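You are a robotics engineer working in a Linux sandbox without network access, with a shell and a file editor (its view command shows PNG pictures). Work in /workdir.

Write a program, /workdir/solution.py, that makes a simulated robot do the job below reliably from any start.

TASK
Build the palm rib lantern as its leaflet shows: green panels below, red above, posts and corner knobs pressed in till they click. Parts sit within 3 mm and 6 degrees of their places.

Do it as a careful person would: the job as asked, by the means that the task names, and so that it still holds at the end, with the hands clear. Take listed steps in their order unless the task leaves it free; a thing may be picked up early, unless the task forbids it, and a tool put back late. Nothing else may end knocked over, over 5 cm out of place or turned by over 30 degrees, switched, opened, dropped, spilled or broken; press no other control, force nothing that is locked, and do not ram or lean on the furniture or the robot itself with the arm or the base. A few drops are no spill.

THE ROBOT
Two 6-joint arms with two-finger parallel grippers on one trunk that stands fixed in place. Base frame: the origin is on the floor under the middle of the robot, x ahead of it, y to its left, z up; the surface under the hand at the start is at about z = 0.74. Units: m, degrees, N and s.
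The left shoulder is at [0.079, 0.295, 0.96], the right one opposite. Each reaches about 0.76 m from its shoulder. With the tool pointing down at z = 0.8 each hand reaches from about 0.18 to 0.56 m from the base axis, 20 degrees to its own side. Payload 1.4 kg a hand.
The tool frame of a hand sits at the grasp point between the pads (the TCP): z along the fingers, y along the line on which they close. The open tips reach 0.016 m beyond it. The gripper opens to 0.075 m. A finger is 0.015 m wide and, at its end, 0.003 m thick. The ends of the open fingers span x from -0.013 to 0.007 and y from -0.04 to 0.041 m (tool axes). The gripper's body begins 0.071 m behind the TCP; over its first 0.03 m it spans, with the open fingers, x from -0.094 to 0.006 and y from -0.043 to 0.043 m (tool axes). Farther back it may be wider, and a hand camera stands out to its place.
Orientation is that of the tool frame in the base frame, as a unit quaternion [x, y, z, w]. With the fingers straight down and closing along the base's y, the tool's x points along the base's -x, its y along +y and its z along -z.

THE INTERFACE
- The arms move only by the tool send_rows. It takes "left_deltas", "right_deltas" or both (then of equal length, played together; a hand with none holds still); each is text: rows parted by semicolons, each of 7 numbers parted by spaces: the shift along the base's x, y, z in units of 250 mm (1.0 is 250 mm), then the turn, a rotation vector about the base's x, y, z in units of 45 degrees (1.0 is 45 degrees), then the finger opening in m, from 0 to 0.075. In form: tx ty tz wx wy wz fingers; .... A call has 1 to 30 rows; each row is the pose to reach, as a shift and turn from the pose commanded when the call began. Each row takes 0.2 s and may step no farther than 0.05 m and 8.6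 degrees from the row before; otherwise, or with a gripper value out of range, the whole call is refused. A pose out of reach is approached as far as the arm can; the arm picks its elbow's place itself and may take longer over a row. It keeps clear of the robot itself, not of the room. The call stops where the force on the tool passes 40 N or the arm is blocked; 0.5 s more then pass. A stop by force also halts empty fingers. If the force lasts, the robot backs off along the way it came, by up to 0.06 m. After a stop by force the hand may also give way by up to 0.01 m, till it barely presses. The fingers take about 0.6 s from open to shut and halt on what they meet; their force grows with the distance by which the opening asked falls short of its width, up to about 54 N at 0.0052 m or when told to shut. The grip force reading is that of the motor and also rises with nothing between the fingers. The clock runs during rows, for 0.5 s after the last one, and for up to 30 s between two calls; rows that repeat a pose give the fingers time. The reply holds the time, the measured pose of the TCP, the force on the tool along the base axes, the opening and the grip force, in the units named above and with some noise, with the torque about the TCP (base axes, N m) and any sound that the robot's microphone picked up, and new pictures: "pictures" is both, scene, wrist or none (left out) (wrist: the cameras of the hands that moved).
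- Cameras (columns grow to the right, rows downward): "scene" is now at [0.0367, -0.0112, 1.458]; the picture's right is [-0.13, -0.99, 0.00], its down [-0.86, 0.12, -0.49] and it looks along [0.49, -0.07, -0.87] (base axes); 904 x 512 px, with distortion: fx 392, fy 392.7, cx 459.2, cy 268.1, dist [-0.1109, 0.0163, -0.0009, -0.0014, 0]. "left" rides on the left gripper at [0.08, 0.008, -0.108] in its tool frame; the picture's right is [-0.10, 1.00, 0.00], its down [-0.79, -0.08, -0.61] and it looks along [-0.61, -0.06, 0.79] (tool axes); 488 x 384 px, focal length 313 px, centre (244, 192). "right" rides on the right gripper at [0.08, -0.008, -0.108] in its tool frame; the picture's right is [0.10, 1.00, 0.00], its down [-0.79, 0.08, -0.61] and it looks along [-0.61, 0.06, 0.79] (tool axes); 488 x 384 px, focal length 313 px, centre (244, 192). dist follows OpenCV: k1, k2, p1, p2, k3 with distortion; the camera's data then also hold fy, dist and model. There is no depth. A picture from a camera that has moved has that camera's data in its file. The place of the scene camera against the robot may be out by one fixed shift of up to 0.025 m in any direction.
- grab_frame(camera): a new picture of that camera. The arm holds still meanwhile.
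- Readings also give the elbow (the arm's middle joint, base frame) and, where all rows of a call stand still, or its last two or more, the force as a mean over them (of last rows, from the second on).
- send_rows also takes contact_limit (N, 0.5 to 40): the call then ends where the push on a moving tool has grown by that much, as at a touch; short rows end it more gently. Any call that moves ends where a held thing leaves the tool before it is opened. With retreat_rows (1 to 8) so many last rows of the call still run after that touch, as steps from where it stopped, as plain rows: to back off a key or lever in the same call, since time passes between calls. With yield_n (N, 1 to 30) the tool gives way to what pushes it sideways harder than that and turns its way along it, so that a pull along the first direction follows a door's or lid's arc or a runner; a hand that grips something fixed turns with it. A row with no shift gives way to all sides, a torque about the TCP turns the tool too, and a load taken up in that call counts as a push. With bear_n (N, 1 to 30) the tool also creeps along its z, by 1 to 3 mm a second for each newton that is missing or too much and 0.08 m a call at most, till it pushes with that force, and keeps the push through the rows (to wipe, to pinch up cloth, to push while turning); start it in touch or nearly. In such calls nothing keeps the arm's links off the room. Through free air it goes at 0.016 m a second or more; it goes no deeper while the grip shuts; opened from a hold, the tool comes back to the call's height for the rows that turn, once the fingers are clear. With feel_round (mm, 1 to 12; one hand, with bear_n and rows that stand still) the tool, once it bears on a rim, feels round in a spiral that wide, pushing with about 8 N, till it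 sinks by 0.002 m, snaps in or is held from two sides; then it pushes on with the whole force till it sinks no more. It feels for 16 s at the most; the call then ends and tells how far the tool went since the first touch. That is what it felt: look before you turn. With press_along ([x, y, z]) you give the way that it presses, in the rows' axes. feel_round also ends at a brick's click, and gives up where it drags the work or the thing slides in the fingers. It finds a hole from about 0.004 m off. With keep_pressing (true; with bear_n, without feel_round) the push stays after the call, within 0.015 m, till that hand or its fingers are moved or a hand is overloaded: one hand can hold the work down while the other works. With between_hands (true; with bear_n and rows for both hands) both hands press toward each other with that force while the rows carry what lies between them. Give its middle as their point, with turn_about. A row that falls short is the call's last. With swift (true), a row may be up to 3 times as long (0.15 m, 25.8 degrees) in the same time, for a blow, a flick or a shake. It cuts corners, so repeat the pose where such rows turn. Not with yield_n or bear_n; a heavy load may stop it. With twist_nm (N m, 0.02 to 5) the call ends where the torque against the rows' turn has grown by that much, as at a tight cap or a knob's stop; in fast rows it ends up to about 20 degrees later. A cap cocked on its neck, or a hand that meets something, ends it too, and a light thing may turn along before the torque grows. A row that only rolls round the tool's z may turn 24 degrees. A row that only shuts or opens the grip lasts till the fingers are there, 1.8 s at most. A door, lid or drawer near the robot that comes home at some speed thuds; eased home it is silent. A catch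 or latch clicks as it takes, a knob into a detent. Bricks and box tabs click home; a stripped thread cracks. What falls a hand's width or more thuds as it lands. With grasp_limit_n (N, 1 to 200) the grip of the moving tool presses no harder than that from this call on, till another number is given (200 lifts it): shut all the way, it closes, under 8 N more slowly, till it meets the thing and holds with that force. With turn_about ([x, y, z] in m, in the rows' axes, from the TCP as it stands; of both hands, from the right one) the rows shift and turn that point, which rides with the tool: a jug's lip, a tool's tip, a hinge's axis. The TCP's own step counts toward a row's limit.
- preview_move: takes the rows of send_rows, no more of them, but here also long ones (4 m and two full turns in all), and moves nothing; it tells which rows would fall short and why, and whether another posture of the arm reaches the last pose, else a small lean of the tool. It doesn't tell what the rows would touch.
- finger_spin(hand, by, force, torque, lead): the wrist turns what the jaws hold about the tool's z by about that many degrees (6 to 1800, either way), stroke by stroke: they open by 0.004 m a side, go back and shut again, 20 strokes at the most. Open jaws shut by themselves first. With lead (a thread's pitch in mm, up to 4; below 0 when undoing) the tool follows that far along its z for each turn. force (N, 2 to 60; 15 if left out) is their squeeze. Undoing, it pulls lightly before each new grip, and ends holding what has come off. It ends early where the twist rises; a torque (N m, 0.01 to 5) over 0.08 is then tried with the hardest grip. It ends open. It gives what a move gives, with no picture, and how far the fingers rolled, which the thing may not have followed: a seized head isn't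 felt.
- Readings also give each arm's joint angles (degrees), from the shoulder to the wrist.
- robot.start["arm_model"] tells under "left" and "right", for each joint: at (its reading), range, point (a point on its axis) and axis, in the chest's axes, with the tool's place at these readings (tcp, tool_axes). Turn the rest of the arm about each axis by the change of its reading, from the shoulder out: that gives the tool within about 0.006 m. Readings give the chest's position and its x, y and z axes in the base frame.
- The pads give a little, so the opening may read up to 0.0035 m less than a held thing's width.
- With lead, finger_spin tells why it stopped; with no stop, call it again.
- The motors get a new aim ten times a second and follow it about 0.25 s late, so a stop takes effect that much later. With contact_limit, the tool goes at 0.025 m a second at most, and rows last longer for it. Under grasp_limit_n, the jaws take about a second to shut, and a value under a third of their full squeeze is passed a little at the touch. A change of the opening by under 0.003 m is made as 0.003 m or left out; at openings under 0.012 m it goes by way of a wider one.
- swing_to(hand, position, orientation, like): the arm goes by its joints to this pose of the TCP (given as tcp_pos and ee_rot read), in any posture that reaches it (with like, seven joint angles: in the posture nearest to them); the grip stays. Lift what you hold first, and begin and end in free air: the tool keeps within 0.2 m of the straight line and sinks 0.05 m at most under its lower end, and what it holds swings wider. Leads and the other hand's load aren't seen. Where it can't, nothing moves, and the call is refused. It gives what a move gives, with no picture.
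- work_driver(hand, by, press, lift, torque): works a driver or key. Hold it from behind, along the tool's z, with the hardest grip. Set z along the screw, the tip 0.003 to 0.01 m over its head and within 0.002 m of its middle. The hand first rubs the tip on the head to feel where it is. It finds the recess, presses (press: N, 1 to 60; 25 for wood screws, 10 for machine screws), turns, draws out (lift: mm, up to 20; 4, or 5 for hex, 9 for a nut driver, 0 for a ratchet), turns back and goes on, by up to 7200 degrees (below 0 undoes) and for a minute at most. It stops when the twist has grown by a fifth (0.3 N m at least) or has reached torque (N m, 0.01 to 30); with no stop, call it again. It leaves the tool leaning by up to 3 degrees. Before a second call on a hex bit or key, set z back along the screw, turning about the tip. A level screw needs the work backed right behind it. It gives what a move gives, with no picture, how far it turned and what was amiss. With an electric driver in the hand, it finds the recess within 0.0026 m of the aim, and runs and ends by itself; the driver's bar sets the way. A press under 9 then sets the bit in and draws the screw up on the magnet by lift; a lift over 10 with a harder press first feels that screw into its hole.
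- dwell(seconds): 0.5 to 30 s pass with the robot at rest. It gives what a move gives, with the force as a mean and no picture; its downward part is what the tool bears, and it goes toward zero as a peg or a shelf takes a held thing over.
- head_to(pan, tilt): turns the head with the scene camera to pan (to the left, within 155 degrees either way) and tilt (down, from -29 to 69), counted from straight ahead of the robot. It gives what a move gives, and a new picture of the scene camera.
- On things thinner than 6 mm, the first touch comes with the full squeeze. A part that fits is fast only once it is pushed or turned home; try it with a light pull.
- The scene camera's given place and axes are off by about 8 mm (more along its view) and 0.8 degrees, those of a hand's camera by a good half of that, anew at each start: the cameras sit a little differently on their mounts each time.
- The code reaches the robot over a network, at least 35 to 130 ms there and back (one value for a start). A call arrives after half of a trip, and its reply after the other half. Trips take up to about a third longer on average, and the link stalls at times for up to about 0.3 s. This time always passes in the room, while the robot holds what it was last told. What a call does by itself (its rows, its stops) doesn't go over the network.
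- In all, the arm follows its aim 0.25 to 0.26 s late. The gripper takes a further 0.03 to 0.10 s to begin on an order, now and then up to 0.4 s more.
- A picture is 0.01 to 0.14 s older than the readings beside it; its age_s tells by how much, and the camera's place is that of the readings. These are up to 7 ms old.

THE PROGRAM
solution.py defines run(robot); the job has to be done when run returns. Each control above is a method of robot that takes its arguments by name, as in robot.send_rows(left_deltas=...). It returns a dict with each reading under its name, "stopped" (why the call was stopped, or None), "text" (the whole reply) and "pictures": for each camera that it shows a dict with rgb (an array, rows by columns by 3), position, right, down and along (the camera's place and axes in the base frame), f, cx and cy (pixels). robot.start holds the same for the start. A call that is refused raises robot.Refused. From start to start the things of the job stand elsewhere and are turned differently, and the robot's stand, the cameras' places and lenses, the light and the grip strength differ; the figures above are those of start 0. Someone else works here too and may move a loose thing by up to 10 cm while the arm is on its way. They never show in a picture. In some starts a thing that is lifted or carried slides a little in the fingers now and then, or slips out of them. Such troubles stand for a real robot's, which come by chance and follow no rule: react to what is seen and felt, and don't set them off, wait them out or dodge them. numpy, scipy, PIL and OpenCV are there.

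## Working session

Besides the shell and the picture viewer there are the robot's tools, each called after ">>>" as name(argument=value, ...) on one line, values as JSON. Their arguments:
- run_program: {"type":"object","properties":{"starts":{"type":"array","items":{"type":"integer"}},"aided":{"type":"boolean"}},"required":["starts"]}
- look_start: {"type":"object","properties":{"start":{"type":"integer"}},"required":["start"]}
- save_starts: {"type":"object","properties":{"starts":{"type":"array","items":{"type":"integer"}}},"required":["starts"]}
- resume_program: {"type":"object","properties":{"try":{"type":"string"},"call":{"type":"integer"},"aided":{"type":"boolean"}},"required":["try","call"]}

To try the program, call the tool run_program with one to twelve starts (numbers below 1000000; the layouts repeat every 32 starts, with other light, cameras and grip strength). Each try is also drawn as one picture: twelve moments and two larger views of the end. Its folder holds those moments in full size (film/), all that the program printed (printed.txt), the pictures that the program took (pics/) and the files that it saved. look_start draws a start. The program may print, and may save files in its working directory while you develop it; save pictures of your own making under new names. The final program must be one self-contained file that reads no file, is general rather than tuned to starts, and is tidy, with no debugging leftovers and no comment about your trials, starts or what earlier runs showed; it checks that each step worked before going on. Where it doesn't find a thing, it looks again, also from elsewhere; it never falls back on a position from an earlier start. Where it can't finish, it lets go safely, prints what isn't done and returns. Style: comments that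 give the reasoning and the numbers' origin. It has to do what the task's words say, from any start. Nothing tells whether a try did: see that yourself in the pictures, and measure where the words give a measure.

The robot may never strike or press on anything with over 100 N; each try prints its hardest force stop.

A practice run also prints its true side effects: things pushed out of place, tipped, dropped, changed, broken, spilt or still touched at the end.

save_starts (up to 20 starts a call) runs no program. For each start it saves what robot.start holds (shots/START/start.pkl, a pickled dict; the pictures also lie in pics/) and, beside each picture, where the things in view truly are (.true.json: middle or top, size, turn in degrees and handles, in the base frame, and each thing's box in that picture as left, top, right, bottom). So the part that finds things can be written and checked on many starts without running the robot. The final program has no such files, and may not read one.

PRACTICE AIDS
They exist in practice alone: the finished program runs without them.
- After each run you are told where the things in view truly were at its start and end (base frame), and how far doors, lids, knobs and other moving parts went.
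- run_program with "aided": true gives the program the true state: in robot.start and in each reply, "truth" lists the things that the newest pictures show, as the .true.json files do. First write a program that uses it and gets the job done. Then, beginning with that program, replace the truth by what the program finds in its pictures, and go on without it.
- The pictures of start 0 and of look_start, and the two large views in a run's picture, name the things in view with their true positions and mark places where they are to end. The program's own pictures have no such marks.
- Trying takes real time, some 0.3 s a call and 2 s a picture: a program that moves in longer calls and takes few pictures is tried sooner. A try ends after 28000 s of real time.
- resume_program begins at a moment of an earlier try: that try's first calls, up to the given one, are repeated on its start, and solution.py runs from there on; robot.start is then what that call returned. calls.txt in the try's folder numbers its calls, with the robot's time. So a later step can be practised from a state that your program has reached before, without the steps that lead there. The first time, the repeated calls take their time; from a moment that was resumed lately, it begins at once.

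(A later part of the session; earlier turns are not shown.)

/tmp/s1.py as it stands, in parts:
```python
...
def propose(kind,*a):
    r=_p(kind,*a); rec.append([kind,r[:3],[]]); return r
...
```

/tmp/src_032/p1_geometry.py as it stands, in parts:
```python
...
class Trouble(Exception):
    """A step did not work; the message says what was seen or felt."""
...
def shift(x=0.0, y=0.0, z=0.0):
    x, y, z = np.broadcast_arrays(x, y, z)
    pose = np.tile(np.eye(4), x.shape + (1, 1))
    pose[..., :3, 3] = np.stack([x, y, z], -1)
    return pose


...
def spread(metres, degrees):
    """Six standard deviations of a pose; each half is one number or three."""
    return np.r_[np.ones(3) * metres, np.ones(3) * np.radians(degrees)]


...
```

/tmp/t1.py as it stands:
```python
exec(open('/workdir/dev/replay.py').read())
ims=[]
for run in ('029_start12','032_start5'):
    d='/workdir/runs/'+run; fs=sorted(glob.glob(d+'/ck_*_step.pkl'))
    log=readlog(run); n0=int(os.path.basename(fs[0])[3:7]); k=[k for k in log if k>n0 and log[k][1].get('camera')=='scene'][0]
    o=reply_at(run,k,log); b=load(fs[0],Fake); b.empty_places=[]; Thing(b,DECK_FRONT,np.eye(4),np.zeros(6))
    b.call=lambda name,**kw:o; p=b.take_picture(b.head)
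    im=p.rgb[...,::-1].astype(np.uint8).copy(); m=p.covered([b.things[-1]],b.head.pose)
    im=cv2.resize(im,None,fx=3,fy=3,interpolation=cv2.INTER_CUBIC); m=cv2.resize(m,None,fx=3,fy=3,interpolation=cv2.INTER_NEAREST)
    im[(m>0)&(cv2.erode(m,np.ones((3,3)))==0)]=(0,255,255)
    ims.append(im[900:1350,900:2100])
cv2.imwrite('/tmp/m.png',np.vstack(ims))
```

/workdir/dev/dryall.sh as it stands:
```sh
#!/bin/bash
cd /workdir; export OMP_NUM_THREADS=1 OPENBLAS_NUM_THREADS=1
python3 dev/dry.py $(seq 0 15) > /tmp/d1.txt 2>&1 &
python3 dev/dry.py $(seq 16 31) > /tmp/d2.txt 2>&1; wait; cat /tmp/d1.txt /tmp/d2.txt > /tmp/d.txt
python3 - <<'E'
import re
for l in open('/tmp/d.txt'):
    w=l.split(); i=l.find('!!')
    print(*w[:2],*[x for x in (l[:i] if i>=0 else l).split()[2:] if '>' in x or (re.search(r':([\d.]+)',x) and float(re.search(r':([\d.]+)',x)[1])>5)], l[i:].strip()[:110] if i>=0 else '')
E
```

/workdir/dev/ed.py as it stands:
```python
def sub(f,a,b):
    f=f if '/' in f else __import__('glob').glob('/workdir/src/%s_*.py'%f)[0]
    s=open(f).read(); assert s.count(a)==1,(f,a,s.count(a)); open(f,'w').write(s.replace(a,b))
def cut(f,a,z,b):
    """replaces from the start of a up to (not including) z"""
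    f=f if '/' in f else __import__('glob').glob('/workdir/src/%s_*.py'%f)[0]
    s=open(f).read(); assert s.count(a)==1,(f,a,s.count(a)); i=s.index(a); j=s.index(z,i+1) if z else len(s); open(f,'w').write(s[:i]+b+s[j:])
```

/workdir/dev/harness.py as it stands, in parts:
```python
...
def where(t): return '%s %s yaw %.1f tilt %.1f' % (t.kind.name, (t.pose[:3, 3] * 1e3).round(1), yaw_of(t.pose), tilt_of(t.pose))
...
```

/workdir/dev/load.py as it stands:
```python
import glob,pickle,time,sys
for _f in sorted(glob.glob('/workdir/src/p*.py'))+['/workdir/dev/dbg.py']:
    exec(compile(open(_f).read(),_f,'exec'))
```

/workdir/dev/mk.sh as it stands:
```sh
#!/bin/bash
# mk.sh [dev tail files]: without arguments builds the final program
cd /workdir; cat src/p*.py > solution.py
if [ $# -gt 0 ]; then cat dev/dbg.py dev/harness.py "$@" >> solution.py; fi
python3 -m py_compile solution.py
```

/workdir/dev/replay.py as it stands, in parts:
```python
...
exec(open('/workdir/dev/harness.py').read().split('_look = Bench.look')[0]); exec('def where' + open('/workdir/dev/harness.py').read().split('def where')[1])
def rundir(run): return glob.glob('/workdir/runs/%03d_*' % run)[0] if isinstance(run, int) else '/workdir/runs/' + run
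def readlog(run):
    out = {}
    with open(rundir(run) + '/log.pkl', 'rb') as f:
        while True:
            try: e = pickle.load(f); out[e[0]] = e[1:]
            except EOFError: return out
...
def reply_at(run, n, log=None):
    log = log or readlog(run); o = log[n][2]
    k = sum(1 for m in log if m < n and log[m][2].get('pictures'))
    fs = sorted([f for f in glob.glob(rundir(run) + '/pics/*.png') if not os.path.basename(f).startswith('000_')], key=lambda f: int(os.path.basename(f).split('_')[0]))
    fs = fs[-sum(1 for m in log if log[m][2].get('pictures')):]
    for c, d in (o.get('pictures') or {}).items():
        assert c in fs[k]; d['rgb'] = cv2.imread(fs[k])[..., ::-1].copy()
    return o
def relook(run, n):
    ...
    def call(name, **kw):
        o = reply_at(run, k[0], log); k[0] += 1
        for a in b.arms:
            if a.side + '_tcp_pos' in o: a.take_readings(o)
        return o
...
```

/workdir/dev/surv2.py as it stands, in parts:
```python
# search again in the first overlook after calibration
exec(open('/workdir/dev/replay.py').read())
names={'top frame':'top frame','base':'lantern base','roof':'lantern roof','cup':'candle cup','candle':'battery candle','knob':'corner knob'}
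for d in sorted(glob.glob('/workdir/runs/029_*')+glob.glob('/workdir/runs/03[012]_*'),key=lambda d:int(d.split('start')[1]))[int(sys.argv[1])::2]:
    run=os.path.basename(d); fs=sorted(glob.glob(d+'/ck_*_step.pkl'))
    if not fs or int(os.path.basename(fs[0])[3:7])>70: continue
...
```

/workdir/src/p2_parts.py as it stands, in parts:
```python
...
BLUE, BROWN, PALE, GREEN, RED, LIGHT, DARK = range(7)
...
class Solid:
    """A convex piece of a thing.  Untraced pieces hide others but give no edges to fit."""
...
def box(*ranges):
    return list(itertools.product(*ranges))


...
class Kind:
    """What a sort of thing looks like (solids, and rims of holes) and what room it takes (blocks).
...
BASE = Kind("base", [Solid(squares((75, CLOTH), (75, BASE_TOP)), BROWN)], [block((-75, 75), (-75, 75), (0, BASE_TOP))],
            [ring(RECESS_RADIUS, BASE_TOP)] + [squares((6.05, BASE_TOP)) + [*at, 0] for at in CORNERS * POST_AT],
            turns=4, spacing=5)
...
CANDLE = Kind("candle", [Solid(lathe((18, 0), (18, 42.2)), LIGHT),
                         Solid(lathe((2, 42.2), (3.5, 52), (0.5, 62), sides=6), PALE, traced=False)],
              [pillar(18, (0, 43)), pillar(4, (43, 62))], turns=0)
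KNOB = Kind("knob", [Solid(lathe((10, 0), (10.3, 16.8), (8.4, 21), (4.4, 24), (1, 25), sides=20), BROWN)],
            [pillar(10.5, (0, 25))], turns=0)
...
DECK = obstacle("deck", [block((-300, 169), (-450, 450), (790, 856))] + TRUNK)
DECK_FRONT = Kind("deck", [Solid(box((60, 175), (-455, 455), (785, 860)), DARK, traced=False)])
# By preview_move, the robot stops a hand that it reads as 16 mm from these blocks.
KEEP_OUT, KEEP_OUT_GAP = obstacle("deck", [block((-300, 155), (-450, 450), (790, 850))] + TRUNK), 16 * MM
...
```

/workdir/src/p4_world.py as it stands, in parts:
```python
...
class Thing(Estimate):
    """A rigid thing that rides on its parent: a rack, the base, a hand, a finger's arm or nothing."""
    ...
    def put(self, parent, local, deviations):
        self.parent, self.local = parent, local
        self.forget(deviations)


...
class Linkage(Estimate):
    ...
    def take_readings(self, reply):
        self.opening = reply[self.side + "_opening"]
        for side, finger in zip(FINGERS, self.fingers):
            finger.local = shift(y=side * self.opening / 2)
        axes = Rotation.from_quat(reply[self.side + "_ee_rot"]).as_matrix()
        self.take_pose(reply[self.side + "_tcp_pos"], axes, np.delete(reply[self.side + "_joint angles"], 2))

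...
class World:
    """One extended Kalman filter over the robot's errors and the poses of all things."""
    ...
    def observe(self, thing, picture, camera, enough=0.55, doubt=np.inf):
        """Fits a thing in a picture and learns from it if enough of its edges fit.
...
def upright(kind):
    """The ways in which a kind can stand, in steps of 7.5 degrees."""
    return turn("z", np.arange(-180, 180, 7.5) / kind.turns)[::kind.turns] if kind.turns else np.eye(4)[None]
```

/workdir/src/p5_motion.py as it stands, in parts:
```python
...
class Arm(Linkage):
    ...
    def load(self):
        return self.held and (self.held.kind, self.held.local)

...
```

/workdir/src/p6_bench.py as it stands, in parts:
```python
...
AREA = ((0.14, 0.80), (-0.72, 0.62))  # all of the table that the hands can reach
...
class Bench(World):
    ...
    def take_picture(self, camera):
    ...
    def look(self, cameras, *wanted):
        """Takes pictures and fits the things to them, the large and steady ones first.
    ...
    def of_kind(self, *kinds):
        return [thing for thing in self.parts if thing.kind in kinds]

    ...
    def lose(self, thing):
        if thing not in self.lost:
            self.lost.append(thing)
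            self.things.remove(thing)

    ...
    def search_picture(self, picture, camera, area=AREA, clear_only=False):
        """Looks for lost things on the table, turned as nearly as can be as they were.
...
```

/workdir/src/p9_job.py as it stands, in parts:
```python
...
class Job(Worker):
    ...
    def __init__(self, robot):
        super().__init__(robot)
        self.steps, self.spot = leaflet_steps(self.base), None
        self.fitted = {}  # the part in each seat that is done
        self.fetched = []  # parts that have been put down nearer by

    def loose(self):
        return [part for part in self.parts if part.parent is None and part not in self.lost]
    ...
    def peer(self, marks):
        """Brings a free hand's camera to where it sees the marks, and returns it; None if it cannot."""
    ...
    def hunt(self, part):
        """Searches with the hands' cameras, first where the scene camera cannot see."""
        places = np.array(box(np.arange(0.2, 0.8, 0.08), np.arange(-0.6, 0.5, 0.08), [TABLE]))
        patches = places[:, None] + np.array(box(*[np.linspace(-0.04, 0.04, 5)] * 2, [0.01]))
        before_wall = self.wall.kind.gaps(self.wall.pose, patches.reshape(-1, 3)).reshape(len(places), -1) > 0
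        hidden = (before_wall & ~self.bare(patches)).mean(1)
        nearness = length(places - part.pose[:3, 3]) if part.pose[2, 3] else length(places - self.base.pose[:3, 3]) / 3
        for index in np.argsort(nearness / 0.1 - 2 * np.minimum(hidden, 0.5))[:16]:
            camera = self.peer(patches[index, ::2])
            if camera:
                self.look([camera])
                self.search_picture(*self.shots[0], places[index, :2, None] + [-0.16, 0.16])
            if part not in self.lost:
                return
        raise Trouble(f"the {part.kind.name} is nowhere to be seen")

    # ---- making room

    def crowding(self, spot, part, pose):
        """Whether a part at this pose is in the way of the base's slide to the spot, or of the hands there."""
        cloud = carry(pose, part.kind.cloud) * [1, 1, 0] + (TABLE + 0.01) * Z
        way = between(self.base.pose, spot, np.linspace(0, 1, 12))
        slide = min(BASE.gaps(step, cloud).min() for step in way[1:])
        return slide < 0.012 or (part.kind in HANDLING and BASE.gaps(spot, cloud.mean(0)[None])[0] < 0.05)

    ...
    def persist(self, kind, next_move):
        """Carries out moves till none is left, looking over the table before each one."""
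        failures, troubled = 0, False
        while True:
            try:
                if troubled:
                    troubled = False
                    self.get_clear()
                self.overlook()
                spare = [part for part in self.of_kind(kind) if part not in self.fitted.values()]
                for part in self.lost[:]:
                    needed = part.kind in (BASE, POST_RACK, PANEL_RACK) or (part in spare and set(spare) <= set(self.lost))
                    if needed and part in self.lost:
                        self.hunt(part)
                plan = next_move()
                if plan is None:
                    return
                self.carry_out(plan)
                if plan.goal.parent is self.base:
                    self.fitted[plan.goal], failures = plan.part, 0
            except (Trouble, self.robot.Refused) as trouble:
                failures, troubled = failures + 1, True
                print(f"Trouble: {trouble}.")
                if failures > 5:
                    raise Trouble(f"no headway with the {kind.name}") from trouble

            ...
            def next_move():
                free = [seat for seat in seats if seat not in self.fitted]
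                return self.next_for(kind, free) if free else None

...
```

View /tmp/m.png

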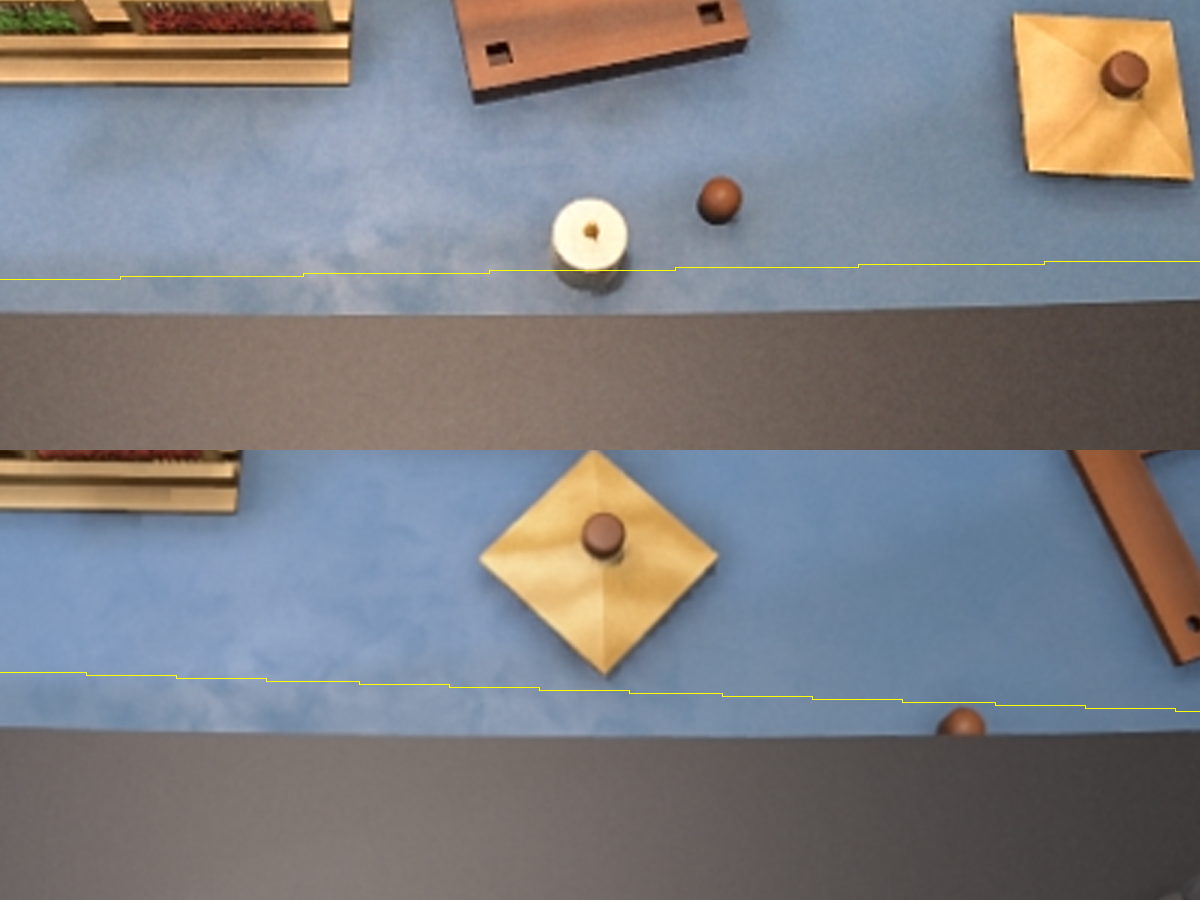

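```bash
cd /workdir && export OMP_NUM_THREADS=1 OPENBLAS_NUM_THREADS=1; python3 - <<'E'
exec(open('dev/ed.py').read())
sub('p2','''DECK_FRONT = Kind("deck", [Solid(box((60, 175), (-455, 455), (785, 860)), DARK, traced=False)])
''','''DECK_FRONT = Kind("deck", [Solid(box((60, 173), (y, y + 130), (785, 858)), DARK, traced=False)
                           for y in range(-455, 455, 130)])  # in pieces, as the lens bends its long edge
''')
E
dev/mk.sh dev/x4.py; python3 /tmp/t1.py; (python3 dev/surv2.py 0 > /tmp/s0.txt 2>&1 & python3 dev/surv2.py 1 > /tmp/s1.txt 2>&1; wait); cat /tmp/s0.txt /tmp/s1.txt | cut -c1-170
```

```text
032_start3 4s lost [] bad [] [[553, -27], [628, 39], [335, 108], [358, 62]]
032_start5 4s lost [] bad [] [[553, -453], [197, -256], [620, -360], [609, -6]]
032_start8 4s lost [] bad [] [[656, -9], [569, -389], [543, -69], [317, 76]]
029_start12 7s lost ['candle'] bad [] [[469, -470], [504, -70], [440, -178], [242, -111]]
029_start14 5s lost [] bad [] [[289, -213], [449, -45], [587, -362], [374, -51]]
032_start16 5s lost [] bad [] [[770, -269], [332, 95], [382, 90], [660, 144]]
030_start18 4s lost ['knob'] bad [] [[469, -180], [276, -149], [540, -75]]
030_start21 4s lost ['knob'] bad [] [[438, -192], [439, -64], [443, -299]]
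030_start23 4s lost ['knob'] bad [] [[645, -350], [399, -127], [442, -123]]
030_start25 5s lost [] bad [] [[445, -181], [524, 86], [535, -351], [210, -45]]
032_start26 4s lost ['knob'] bad [] [[323, -16], [531, 24], [283, 138]]
030_start30 5s lost [] bad [] [[513, -244], [458, -85], [280, 158], [603, -121]]
032_start31 5s lost [] bad [('candle', [276.0, -131.0], np.float64(0.012466872072812392))] [[515, -410], [228, -59], [477, -66], [616, -303]]
029_start2 4s lost ['knob'] bad [] [[677, -28], [517, -112], [423, -77]]
032_start4 5s lost ['knob'] bad [] [[307, -34], [479, 37], [423, -73]]
032_start6 6s lost ['knob'] bad [] [[500, -462], [565, -197], [446, 55]]
032_start10 5s lost ['knob'] bad [] [[675, 0], [287, -111], [340, 168]]
029_start13 5s lost [] bad [] [[426, -18], [381, -21], [366, -68], [359, 68]]
029_start15 5s lost ['knob'] bad [] [[350, -268], [570, -143], [448, -190]]
029_start17 5s lost [] bad [] [[464, -120], [472, -280], [531, -15], [586, 15]]
030_start19 5s lost [] bad [] [[332, -124], [563, 60], [578, 136], [233, -10]]
032_start20 5s lost ['knob'] bad [] [[522, -192], [443, -255], [410, 51]]
030_start22 5s lost [] bad [] [[358, -177], [358, 83], [250, -215], [446, -155]]
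030_start24 4s lost ['knob'] bad [] [[338, -209], [573, -302], [312, -98]]
030_start26 5s lost ['knob'] bad [('cup', [223.0, 387.0], np.float64(0.012251547197775693))] [[530, 23], [283, 139], [322, -15]]
032_start27 5s lost [] bad [] [[527, -292], [657, -211], [445, -127], [252, 98]]
032_start28 4s lost [] bad [] [[507, 42], [530, -20], [566, 30], [346, -142]]
```

View /tmp/m.png

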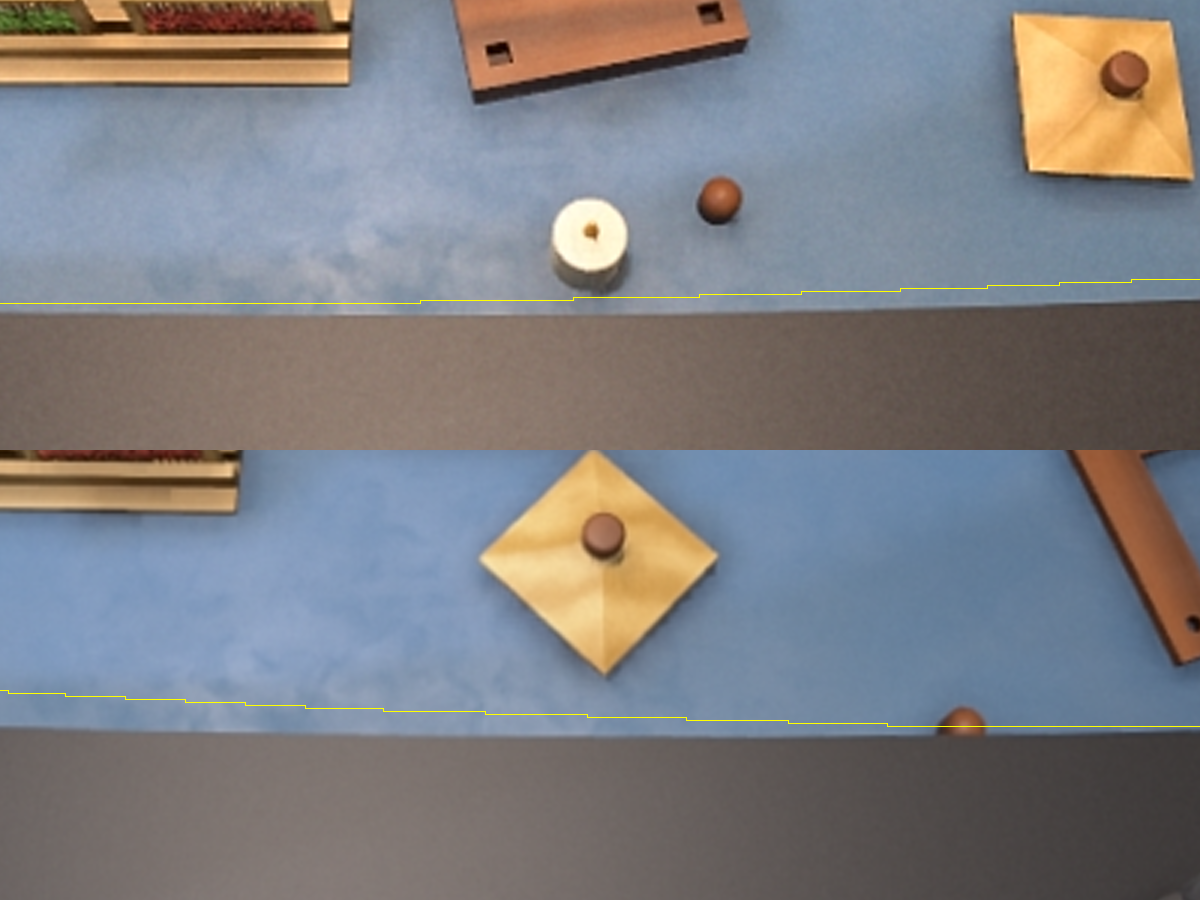

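```bash
cd /workdir && export OMP_NUM_THREADS=1 OPENBLAS_NUM_THREADS=1; cat > /tmp/t2.py <<'E'
exec(open('/workdir/dev/replay.py').read())
run='029_start12'
d='/workdir/runs/'+run; fs=sorted(glob.glob(d+'/ck_*_step.pkl'))
log=readlog(run); n0=int(os.path.basename(fs[0])[3:7]); k=[k for k in log if k>n0 and log[k][1].get('camera')=='scene'][0]
o=reply_at(run,k,log); b=load(fs[0],Fake); b.empty_places=[]; Thing(b,DECK_FRONT,np.eye(4),np.zeros(6))
b.base,=b.of_kind(BASE)
for a in b.arms:
    for m in range(n0,k):
        if a.side+'_tcp_pos' in log[m][2]: a.take_readings(log[m][2])
b.call=lambda name,**kw:o; p=b.take_picture(b.head)
c,=b.of_kind(CANDLE); print(where(c), c in b.lost, [(t['name'],t['centre']) for t in o['truth'] if 'candle' in t['name']])
b.lose(c)
for s,q in propose(CANDLE,upright(CANDLE),p,b.head.pose,b.things,AREA)[:5]: print(round(s,2),(q[:3,3]*1e3).round())
_o=World.observe
def spy(self,t,*a,**k):
    r=_o(self,t,*a,**k); print('  obs',where(t),r); return r
World.observe=spy
b.search_picture(p,b.head); print(c in b.lost)
cr=lambda a:cv2.resize(a[350:410,460:530],None,fx=5,fy=5,interpolation=cv2.INTER_NEAREST)
g=lambda a:np.repeat((cr(a)*255).astype(np.uint8)[...,None],3,2)
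cv2.imwrite('/tmp/m.png',np.hstack([cr(p.rgb[...,::-1].astype(np.uint8)),g(p.shares[BLUE]),g(p.shares[LIGHT])]))
E
python3 /tmp/t2.py
```

```text
candle [222.4 -44.6 740. ] yaw -0.0 tilt 0.0 False [('candle cup', [0.559, 0.056, 0.751]), ('battery candle', [0.217, -0.043, 0.771])]
0.46 [644.  84. 740.]
0.39 [ 624. -304.  740.]
0.32 [800.  96. 740.]
0.32 [196.  88. 740.]
0.32 [196. 188. 740.]
  obs candle [644.  84. 740.] yaw -0.0 tilt 0.0 0.49429514029937843
  obs candle [ 624. -304.  740.] yaw -0.0 tilt 0.0 0.27048433683295653
  obs candle [800.  96. 740.] yaw -0.0 tilt 0.0 0.3066880380480699
  obs candle [196.  88. 740.] yaw -0.0 tilt 0.0 0.09405700743784752
  obs candle [644.  84. 740.] yaw -0.0 tilt 0.0 0.4943004896188719
  obs candle [ 624. -304.  740.] yaw -0.0 tilt 0.0 0.23131370823392797
  obs candle [800.  96. 740.] yaw -0.0 tilt 0.0 0.3066737754412818
  obs candle [196.  88. 740.] yaw -0.0 tilt 0.0 0.09406760931627317
True
```

View /tmp/m.png

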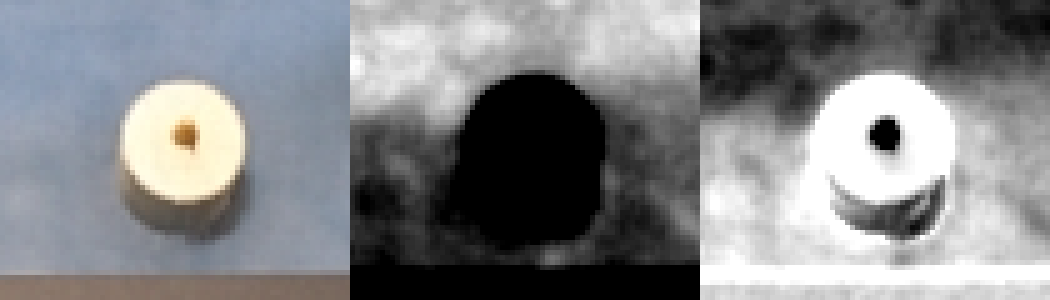

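```bash
cd /workdir && export OMP_NUM_THREADS=1 OPENBLAS_NUM_THREADS=1; python3 - <<'E'
s=open('/tmp/t2.py').read()
s=s.replace("[:5]: print(round","[:30]: print(round").split("_o=World")[0]+'''
c.put(None,shift(.224,-.044,.74),spread([.004,.004,.0001],.05)); b.things.append(c); print(b.observe(c,p,b.head), where(c))
for v,u in ((395,470),(385,515),(360,470),(372,490),(300,400),(403,495)):
    l=np.log(cv2.GaussianBlur(p.rgb,(0,0),1)[v,u]+6); print(p.rgb[v,u], (l[0]-l[1]).round(2), (l[1]-l[2]).round(2))
'''
exec(s)
E
```

```text
candle [222.4 -44.6 740. ] yaw -0.0 tilt 0.0 False [('candle cup', [0.559, 0.056, 0.751]), ('battery candle', [0.217, -0.043, 0.771])]
0.46 [644.  84. 740.]
0.39 [ 624. -304.  740.]
0.32 [800.  96. 740.]
0.32 [196.  88. 740.]
0.32 [196. 188. 740.]
0.31 [732.  92. 740.]
0.31 [764.  92. 740.]
0.3 [196. 124. 740.]
0.3 [308. -64. 740.]
0.29 [304. 128. 740.]
0.29 [296. 152. 740.]
0.28 [348.  72. 740.]
0.28 [680.  88. 740.]
0.28 [212.  12. 740.]
0.28 [ 220. -112.  740.]
0.28 [ 240. -124.  740.]
0.27 [384.  28. 740.]
0.27 [260.  56. 740.]
0.27 [208. -96. 740.]
0.26 [ 724. -340.  740.]
0.26 [ 788. -364.  740.]
0.26 [ 720. -664.  740.]
0.26 [292.  80. 740.]
0.26 [404.  72. 740.]
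0.25 [ 668. -320.  740.]
0.25 [280. -60. 740.]
0.25 [ 204. -188.  740.]
0.25 [196. 240. 740.]
0.24 [ 236. -148.  740.]
0.23 [432.  28. 740.]
0.6263955115617544 candle [223. -45. 740.] yaw -0.0 tilt 0.0
[145. 152. 164.] -0.04 -0.07
[137. 143. 156.] -0.05 -0.07
[144. 161. 182.] -0.1 -0.13
[255. 251. 226.] 0.02 0.1
[144. 113.  64.] 0.2 0.42
[131. 135. 144.] -0.02 -0.05
```

```bash
cd /workdir && export OMP_NUM_THREADS=1 OPENBLAS_NUM_THREADS=1; python3 - <<'E'
exec(open('dev/ed.py').read())
sub('p9','''        self.fetched = []  # parts that have been put down nearer by
''','''        self.fetched = []  # parts that have been put down nearer by
        self.searched = 0  # how often each place has been searched in vain
''')
cut('p9','''        for index in np.argsort(nearness / 0.1''','''    # ---- making room''','''        chosen = np.argsort(nearness / 0.1 - 2 * np.minimum(hidden, 0.5) + 3 * self.searched)[:16]
        self.searched = self.searched + np.isin(np.arange(len(places)), chosen)
        for index in chosen:
            camera = self.peer(patches[index, ::2])
            if camera:
                self.look([camera])
                self.search_picture(*self.shots[0], places[index, :2, None] + [-0.16, 0.16])
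            if part not in self.lost:
                self.searched = 0
                return
        raise Trouble(f"the {part.kind.name} is nowhere to be seen")

''')
cut('p9','''                spare = [part for part in self.of_kind(kind) if''','''                plan = next_move()''','''                spare = {part for part in self.of_kind(kind) if part not in self.fitted.values()}
                for part in self.lost[:]:
                    # A large thing that is not known could be run into.  A knob can wait till it is needed,
                    # as those that are missed stand behind the racks' contents.
                    if part in self.lost and (part.kind is not KNOB or part in spare <= set(self.lost)):
                        self.hunt(part)
''')
E
cat dev/dry.py
```

```text
# offline dry run of the plans on saved layouts: dry.py n...
exec(open('/workdir/dev/replay.py').read())
SEED=int(os.environ.get('SEED',0))
_n0=_names
def _names(): return {'kind':ROOF,**{k:v for k,v in _n0().items() if k!='kind'}}
def offline(n):
    c='/tmp/laycache/ck_0000_%d.pkl'%n; os.makedirs('/tmp/laycache',exist_ok=True); os.chdir('/tmp/laycache')
    if not os.path.exists(c):
        b=offline0(n); b.call=None; b.pic=b.overview.data; save(b,n)
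    b=load(c,Fake); b.overview=Picture(b.pic); b.overview.blinds=np.zeros((0,4)); rng=np.random.default_rng(SEED*100+n)
    for a in b.arms:
        a.errors=a.errors if not SEED else pickle.load(open('/workdir/dev/cals.pkl','rb'))[SEED-1][1].copy(); a.read=a.reading_for(a.PARKED); a.correct(np.zeros(30)); a.read_pose=a.command=tool_pose(a.sign,a.read)
    b.fence(b.overview); b.steps=leaflet_steps(b.base); b.faults=[]; b.inspect=lambda p: None; return b
def offline0(n):
    old=glob.glob('/workdir/runs/00[89]_start%d/log.pkl'%n)
    if old: o=pickle.load(open(old[0],'rb'))[-1][4]
    else:
        for d in [d for d in sorted(glob.glob('/workdir/runs/0[2-9]?_start%d'%n))[::-1] if os.path.exists(d+'/log.pkl')]:
            log=readlog(os.path.basename(d)); k=[k for k in log if log[k][1].get('camera')=='scene' and 'truth' in log[k][2]]
            if k and k[0]<20: o=reply_at(os.path.basename(d),k[0],log); break
    class R: start=pickle.load(open('/workdir/shots/0/start.pkl','rb')); Refused=Exception
    b=Job(Spy(R)); b.call=lambda name,**k:{'pictures':{'scene':o['pictures']['scene']}}
    for a in b.arms: a.read=a.reading_for(a.PARKED); a.correct(np.zeros(30)); a.read_pose=a.command=tool_pose(a.sign,a.read)
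    b.survey(); b.base,=b.of_kind(BASE); b.overview.data=o['pictures']['scene']
    tr=[t for t in o['truth'] if t['name']=='lantern base'][0]; d=shift(*(np.array(tr['centre'][:2])-b.base.pose[:2,3]))
    for t in b.parts:
        if t.parent is None and t not in b.lost: t.local=d@t.local
    b.head.error=inverse(b.head.given)@d@b.head.pose; b.fence(b.overview)
    b.steps=leaflet_steps(b.base); return b
def tell(p): return '%s%s:%.1f/%d%s'%(p.part.kind.name[:3],p.arm.side[0].upper(),p.cost,round(np.degrees(np.arccos(-p.grip[2,2]))),'/d%d'%round(p.drop*1e3) if p.drop else '')+('' if p.goal.parent else '>%d,%d'%tuple(p.goal.pose[:2,3]*1e3))
def fake(b,p):
    p.part.put(p.seat.parent,p.seat.local,np.zeros(6))
    if p.goal.parent: b.fitted[p.goal]=p.part
if __name__=='__main__':
  for n in map(int,sys.argv[1:]):
    try: b=offline(n)
    except (NameError,FileNotFoundError): print(n,'no data'); continue
    out=[]; t0=time.time()
    try:
        spot=b.work_spot()
        for k in range(8):
            p=b.next_for_base(spot)
            if not p: break
            out.append(tell(p)); fake(b,p)
        for kind,seats in b.steps:
            for k in range(8):
                free=[s for s in seats if s not in b.fitted]
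                if not free or not [t for t in b.of_kind(kind) if t not in b.lost and t not in b.fitted.values()]: break
                try: p=b.next_for(kind,free)
                except Trouble as e: out.append('!!%s %s'%(e,[(t.pose[:2,3]*1e3).round().tolist() for t in b.of_kind(kind) if t not in b.lost and t not in b.fitted.values()])); break
                out.append(tell(p)); fake(b,p)
    except Trouble as e: out.append('!!%s'%e)
    topview(b,'/tmp/top%d.png'%n); print(n,'%.0fs'%(time.time()-t0),*out,flush=True)
```

```bash
cd /workdir && export OMP_NUM_THREADS=1 OPENBLAS_NUM_THREADS=1; python3 - <<'E'
exec(open('dev/ed.py').read())
sub('p9','''(part.kind is not KNOB or part in spare <= set(self.lost)):''','''(part.kind is not KNOB or kind is KNOB and spare <= set(self.lost)):''')
E
dev/mk.sh dev/x4.py; time dev/dryall.sh
```

```text
0 5s rooR:0.2/10>500,-540 basL:0.2/10>340,0 
1 5s rooR:0.0/10>480,-560 knoL:0.0/10>300,160 basL:0.3/10>340,0 
2 5s knoR:0.0/10>380,-379 basL:0.4/15>360,0 knoR:6.6/50>440,-299 
3 10s rooR:0.1/10>540,-319 canL:0.0/10>340,300 knoL:0.0/10>340,380 knoR:0.0/10>320,-359 basL:0.2/10>350,0 
4 8s rooR:0.0/15>380,-540 knoR:0.0/10>320,-159 knoR:0.0/10>460,-119 knoL:0.0/10>380,220 basL:0.3/15>350,0 
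5 10s rooR:0.0/10>440,-560 basL:0.3/10>340,15 knoR:4.4/15>260,-299 
6 14s rooR:0.2/10>420,-560 canL:0.0/10>300,300 cupR:0.0/10>300,120 basR:0.4/15>320,-45 
7 5s basR:0.3/10>340,-30 
8 6s knoL:0.0/10>300,160 basL:0.3/10>350,0 canR:6.1/40>380,-500 knoR:5.2/45>340,240 
9 5s rooR:0.1/10>380,-459 basL:0.4/10>310,-15 
10 8s rooR:0.1/10>380,-459 knoL:0.0/10>340,220 basL:0.1/10>340,30 knoR:9.0/52>500,-279 
11 7s rooR:0.1/10>500,-459 basL:0.4/10>340,-30 
12 7s knoR:0.1/10>440,-540 basR:0.3/10>360,-30 !!no candle can be reached [[641.0, 93.0]] posR:0.4/15 posR:0.1/15 posR:0.2/15 posR:0.2/15 greL:2.7/25/d8 greL
13 7s rooR:0.2/10>500,-379 knoL:0.1/10>320,160 knoR:0.0/10>380,-480 knoR:0.0/10>320,-359 knoR:0.1/10>320,-439 basL:0.2/10>340,0 
14 14s knoR:0.0/10>460,-399 cupL:3.0/10>380,520 knoR:0.5/20>540,-419 basL:0.2/10>320,45 
15 9s basL:0.3/10>340,-30 
16 8s canR:0.0/10>380,-379 knoL:0.0/10>340,380 knoR:0.0/10>480,-79 basL:0.2/10>350,0 cupL:5.6/45>320,-159 knoR:14.2/53>440,-379 
17 6s rooR:0.1/10>540,-359 basL:0.2/10>340,0 
18 16s basR:0.3/10>340,-15 
19 10s rooR:0.0/10>380,-480 knoR:0.1/10>340,-379 basL:0.3/10>360,15 
20 14s canR:0.0/10>380,-299 knoL:0.2/10>440,400 basR:0.4/10>360,-30 
21 7s rooR:0.1/10>360,-359 cupR:0.0/10>380,-480 basL:0.2/10>310,45 
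22 9s rooR:0.1/10>500,-459 knoL:0.0/10>320,440 basL:0.3/10>340,0 
23 12s cupR:0.0/10>440,-419 basL:0.2/10>340,0 
24 7s rooL:0.1/10>320,560 basL:0.2/10>340,30 
25 36s rooR:0.1/10>480,-439 basL:0.2/10>360,0 knoR:11.3/51>380,-459 
26 9s knoL:0.1/10>320,560 knoR:0.0/10>420,-379 basL:0.3/10>310,30 cupL:9.0/10>520,440 
27 8s rooR:0.0/10>440,-480 knoR:3.9/40>540,-419 basL:0.2/10>340,-30 
28 7s rooR:0.1/10>420,-560 cupL:0.0/10>340,300 knoL:1.7/30>340,-219 knoL:0.0/15>380,200 basL:0.2/15>350,15 
29 12s basL:0.3/10>360,45 rooR:2.0/5>440,-419 
30 5s rooR:0.0/10>480,-520 basL:0.2/10>330,0 
31 14s cupL:0.0/10>380,500 basR:0.3/10>350,45 
real	3m1.451s
user	4m56.522s
sys	0m8.533s
```

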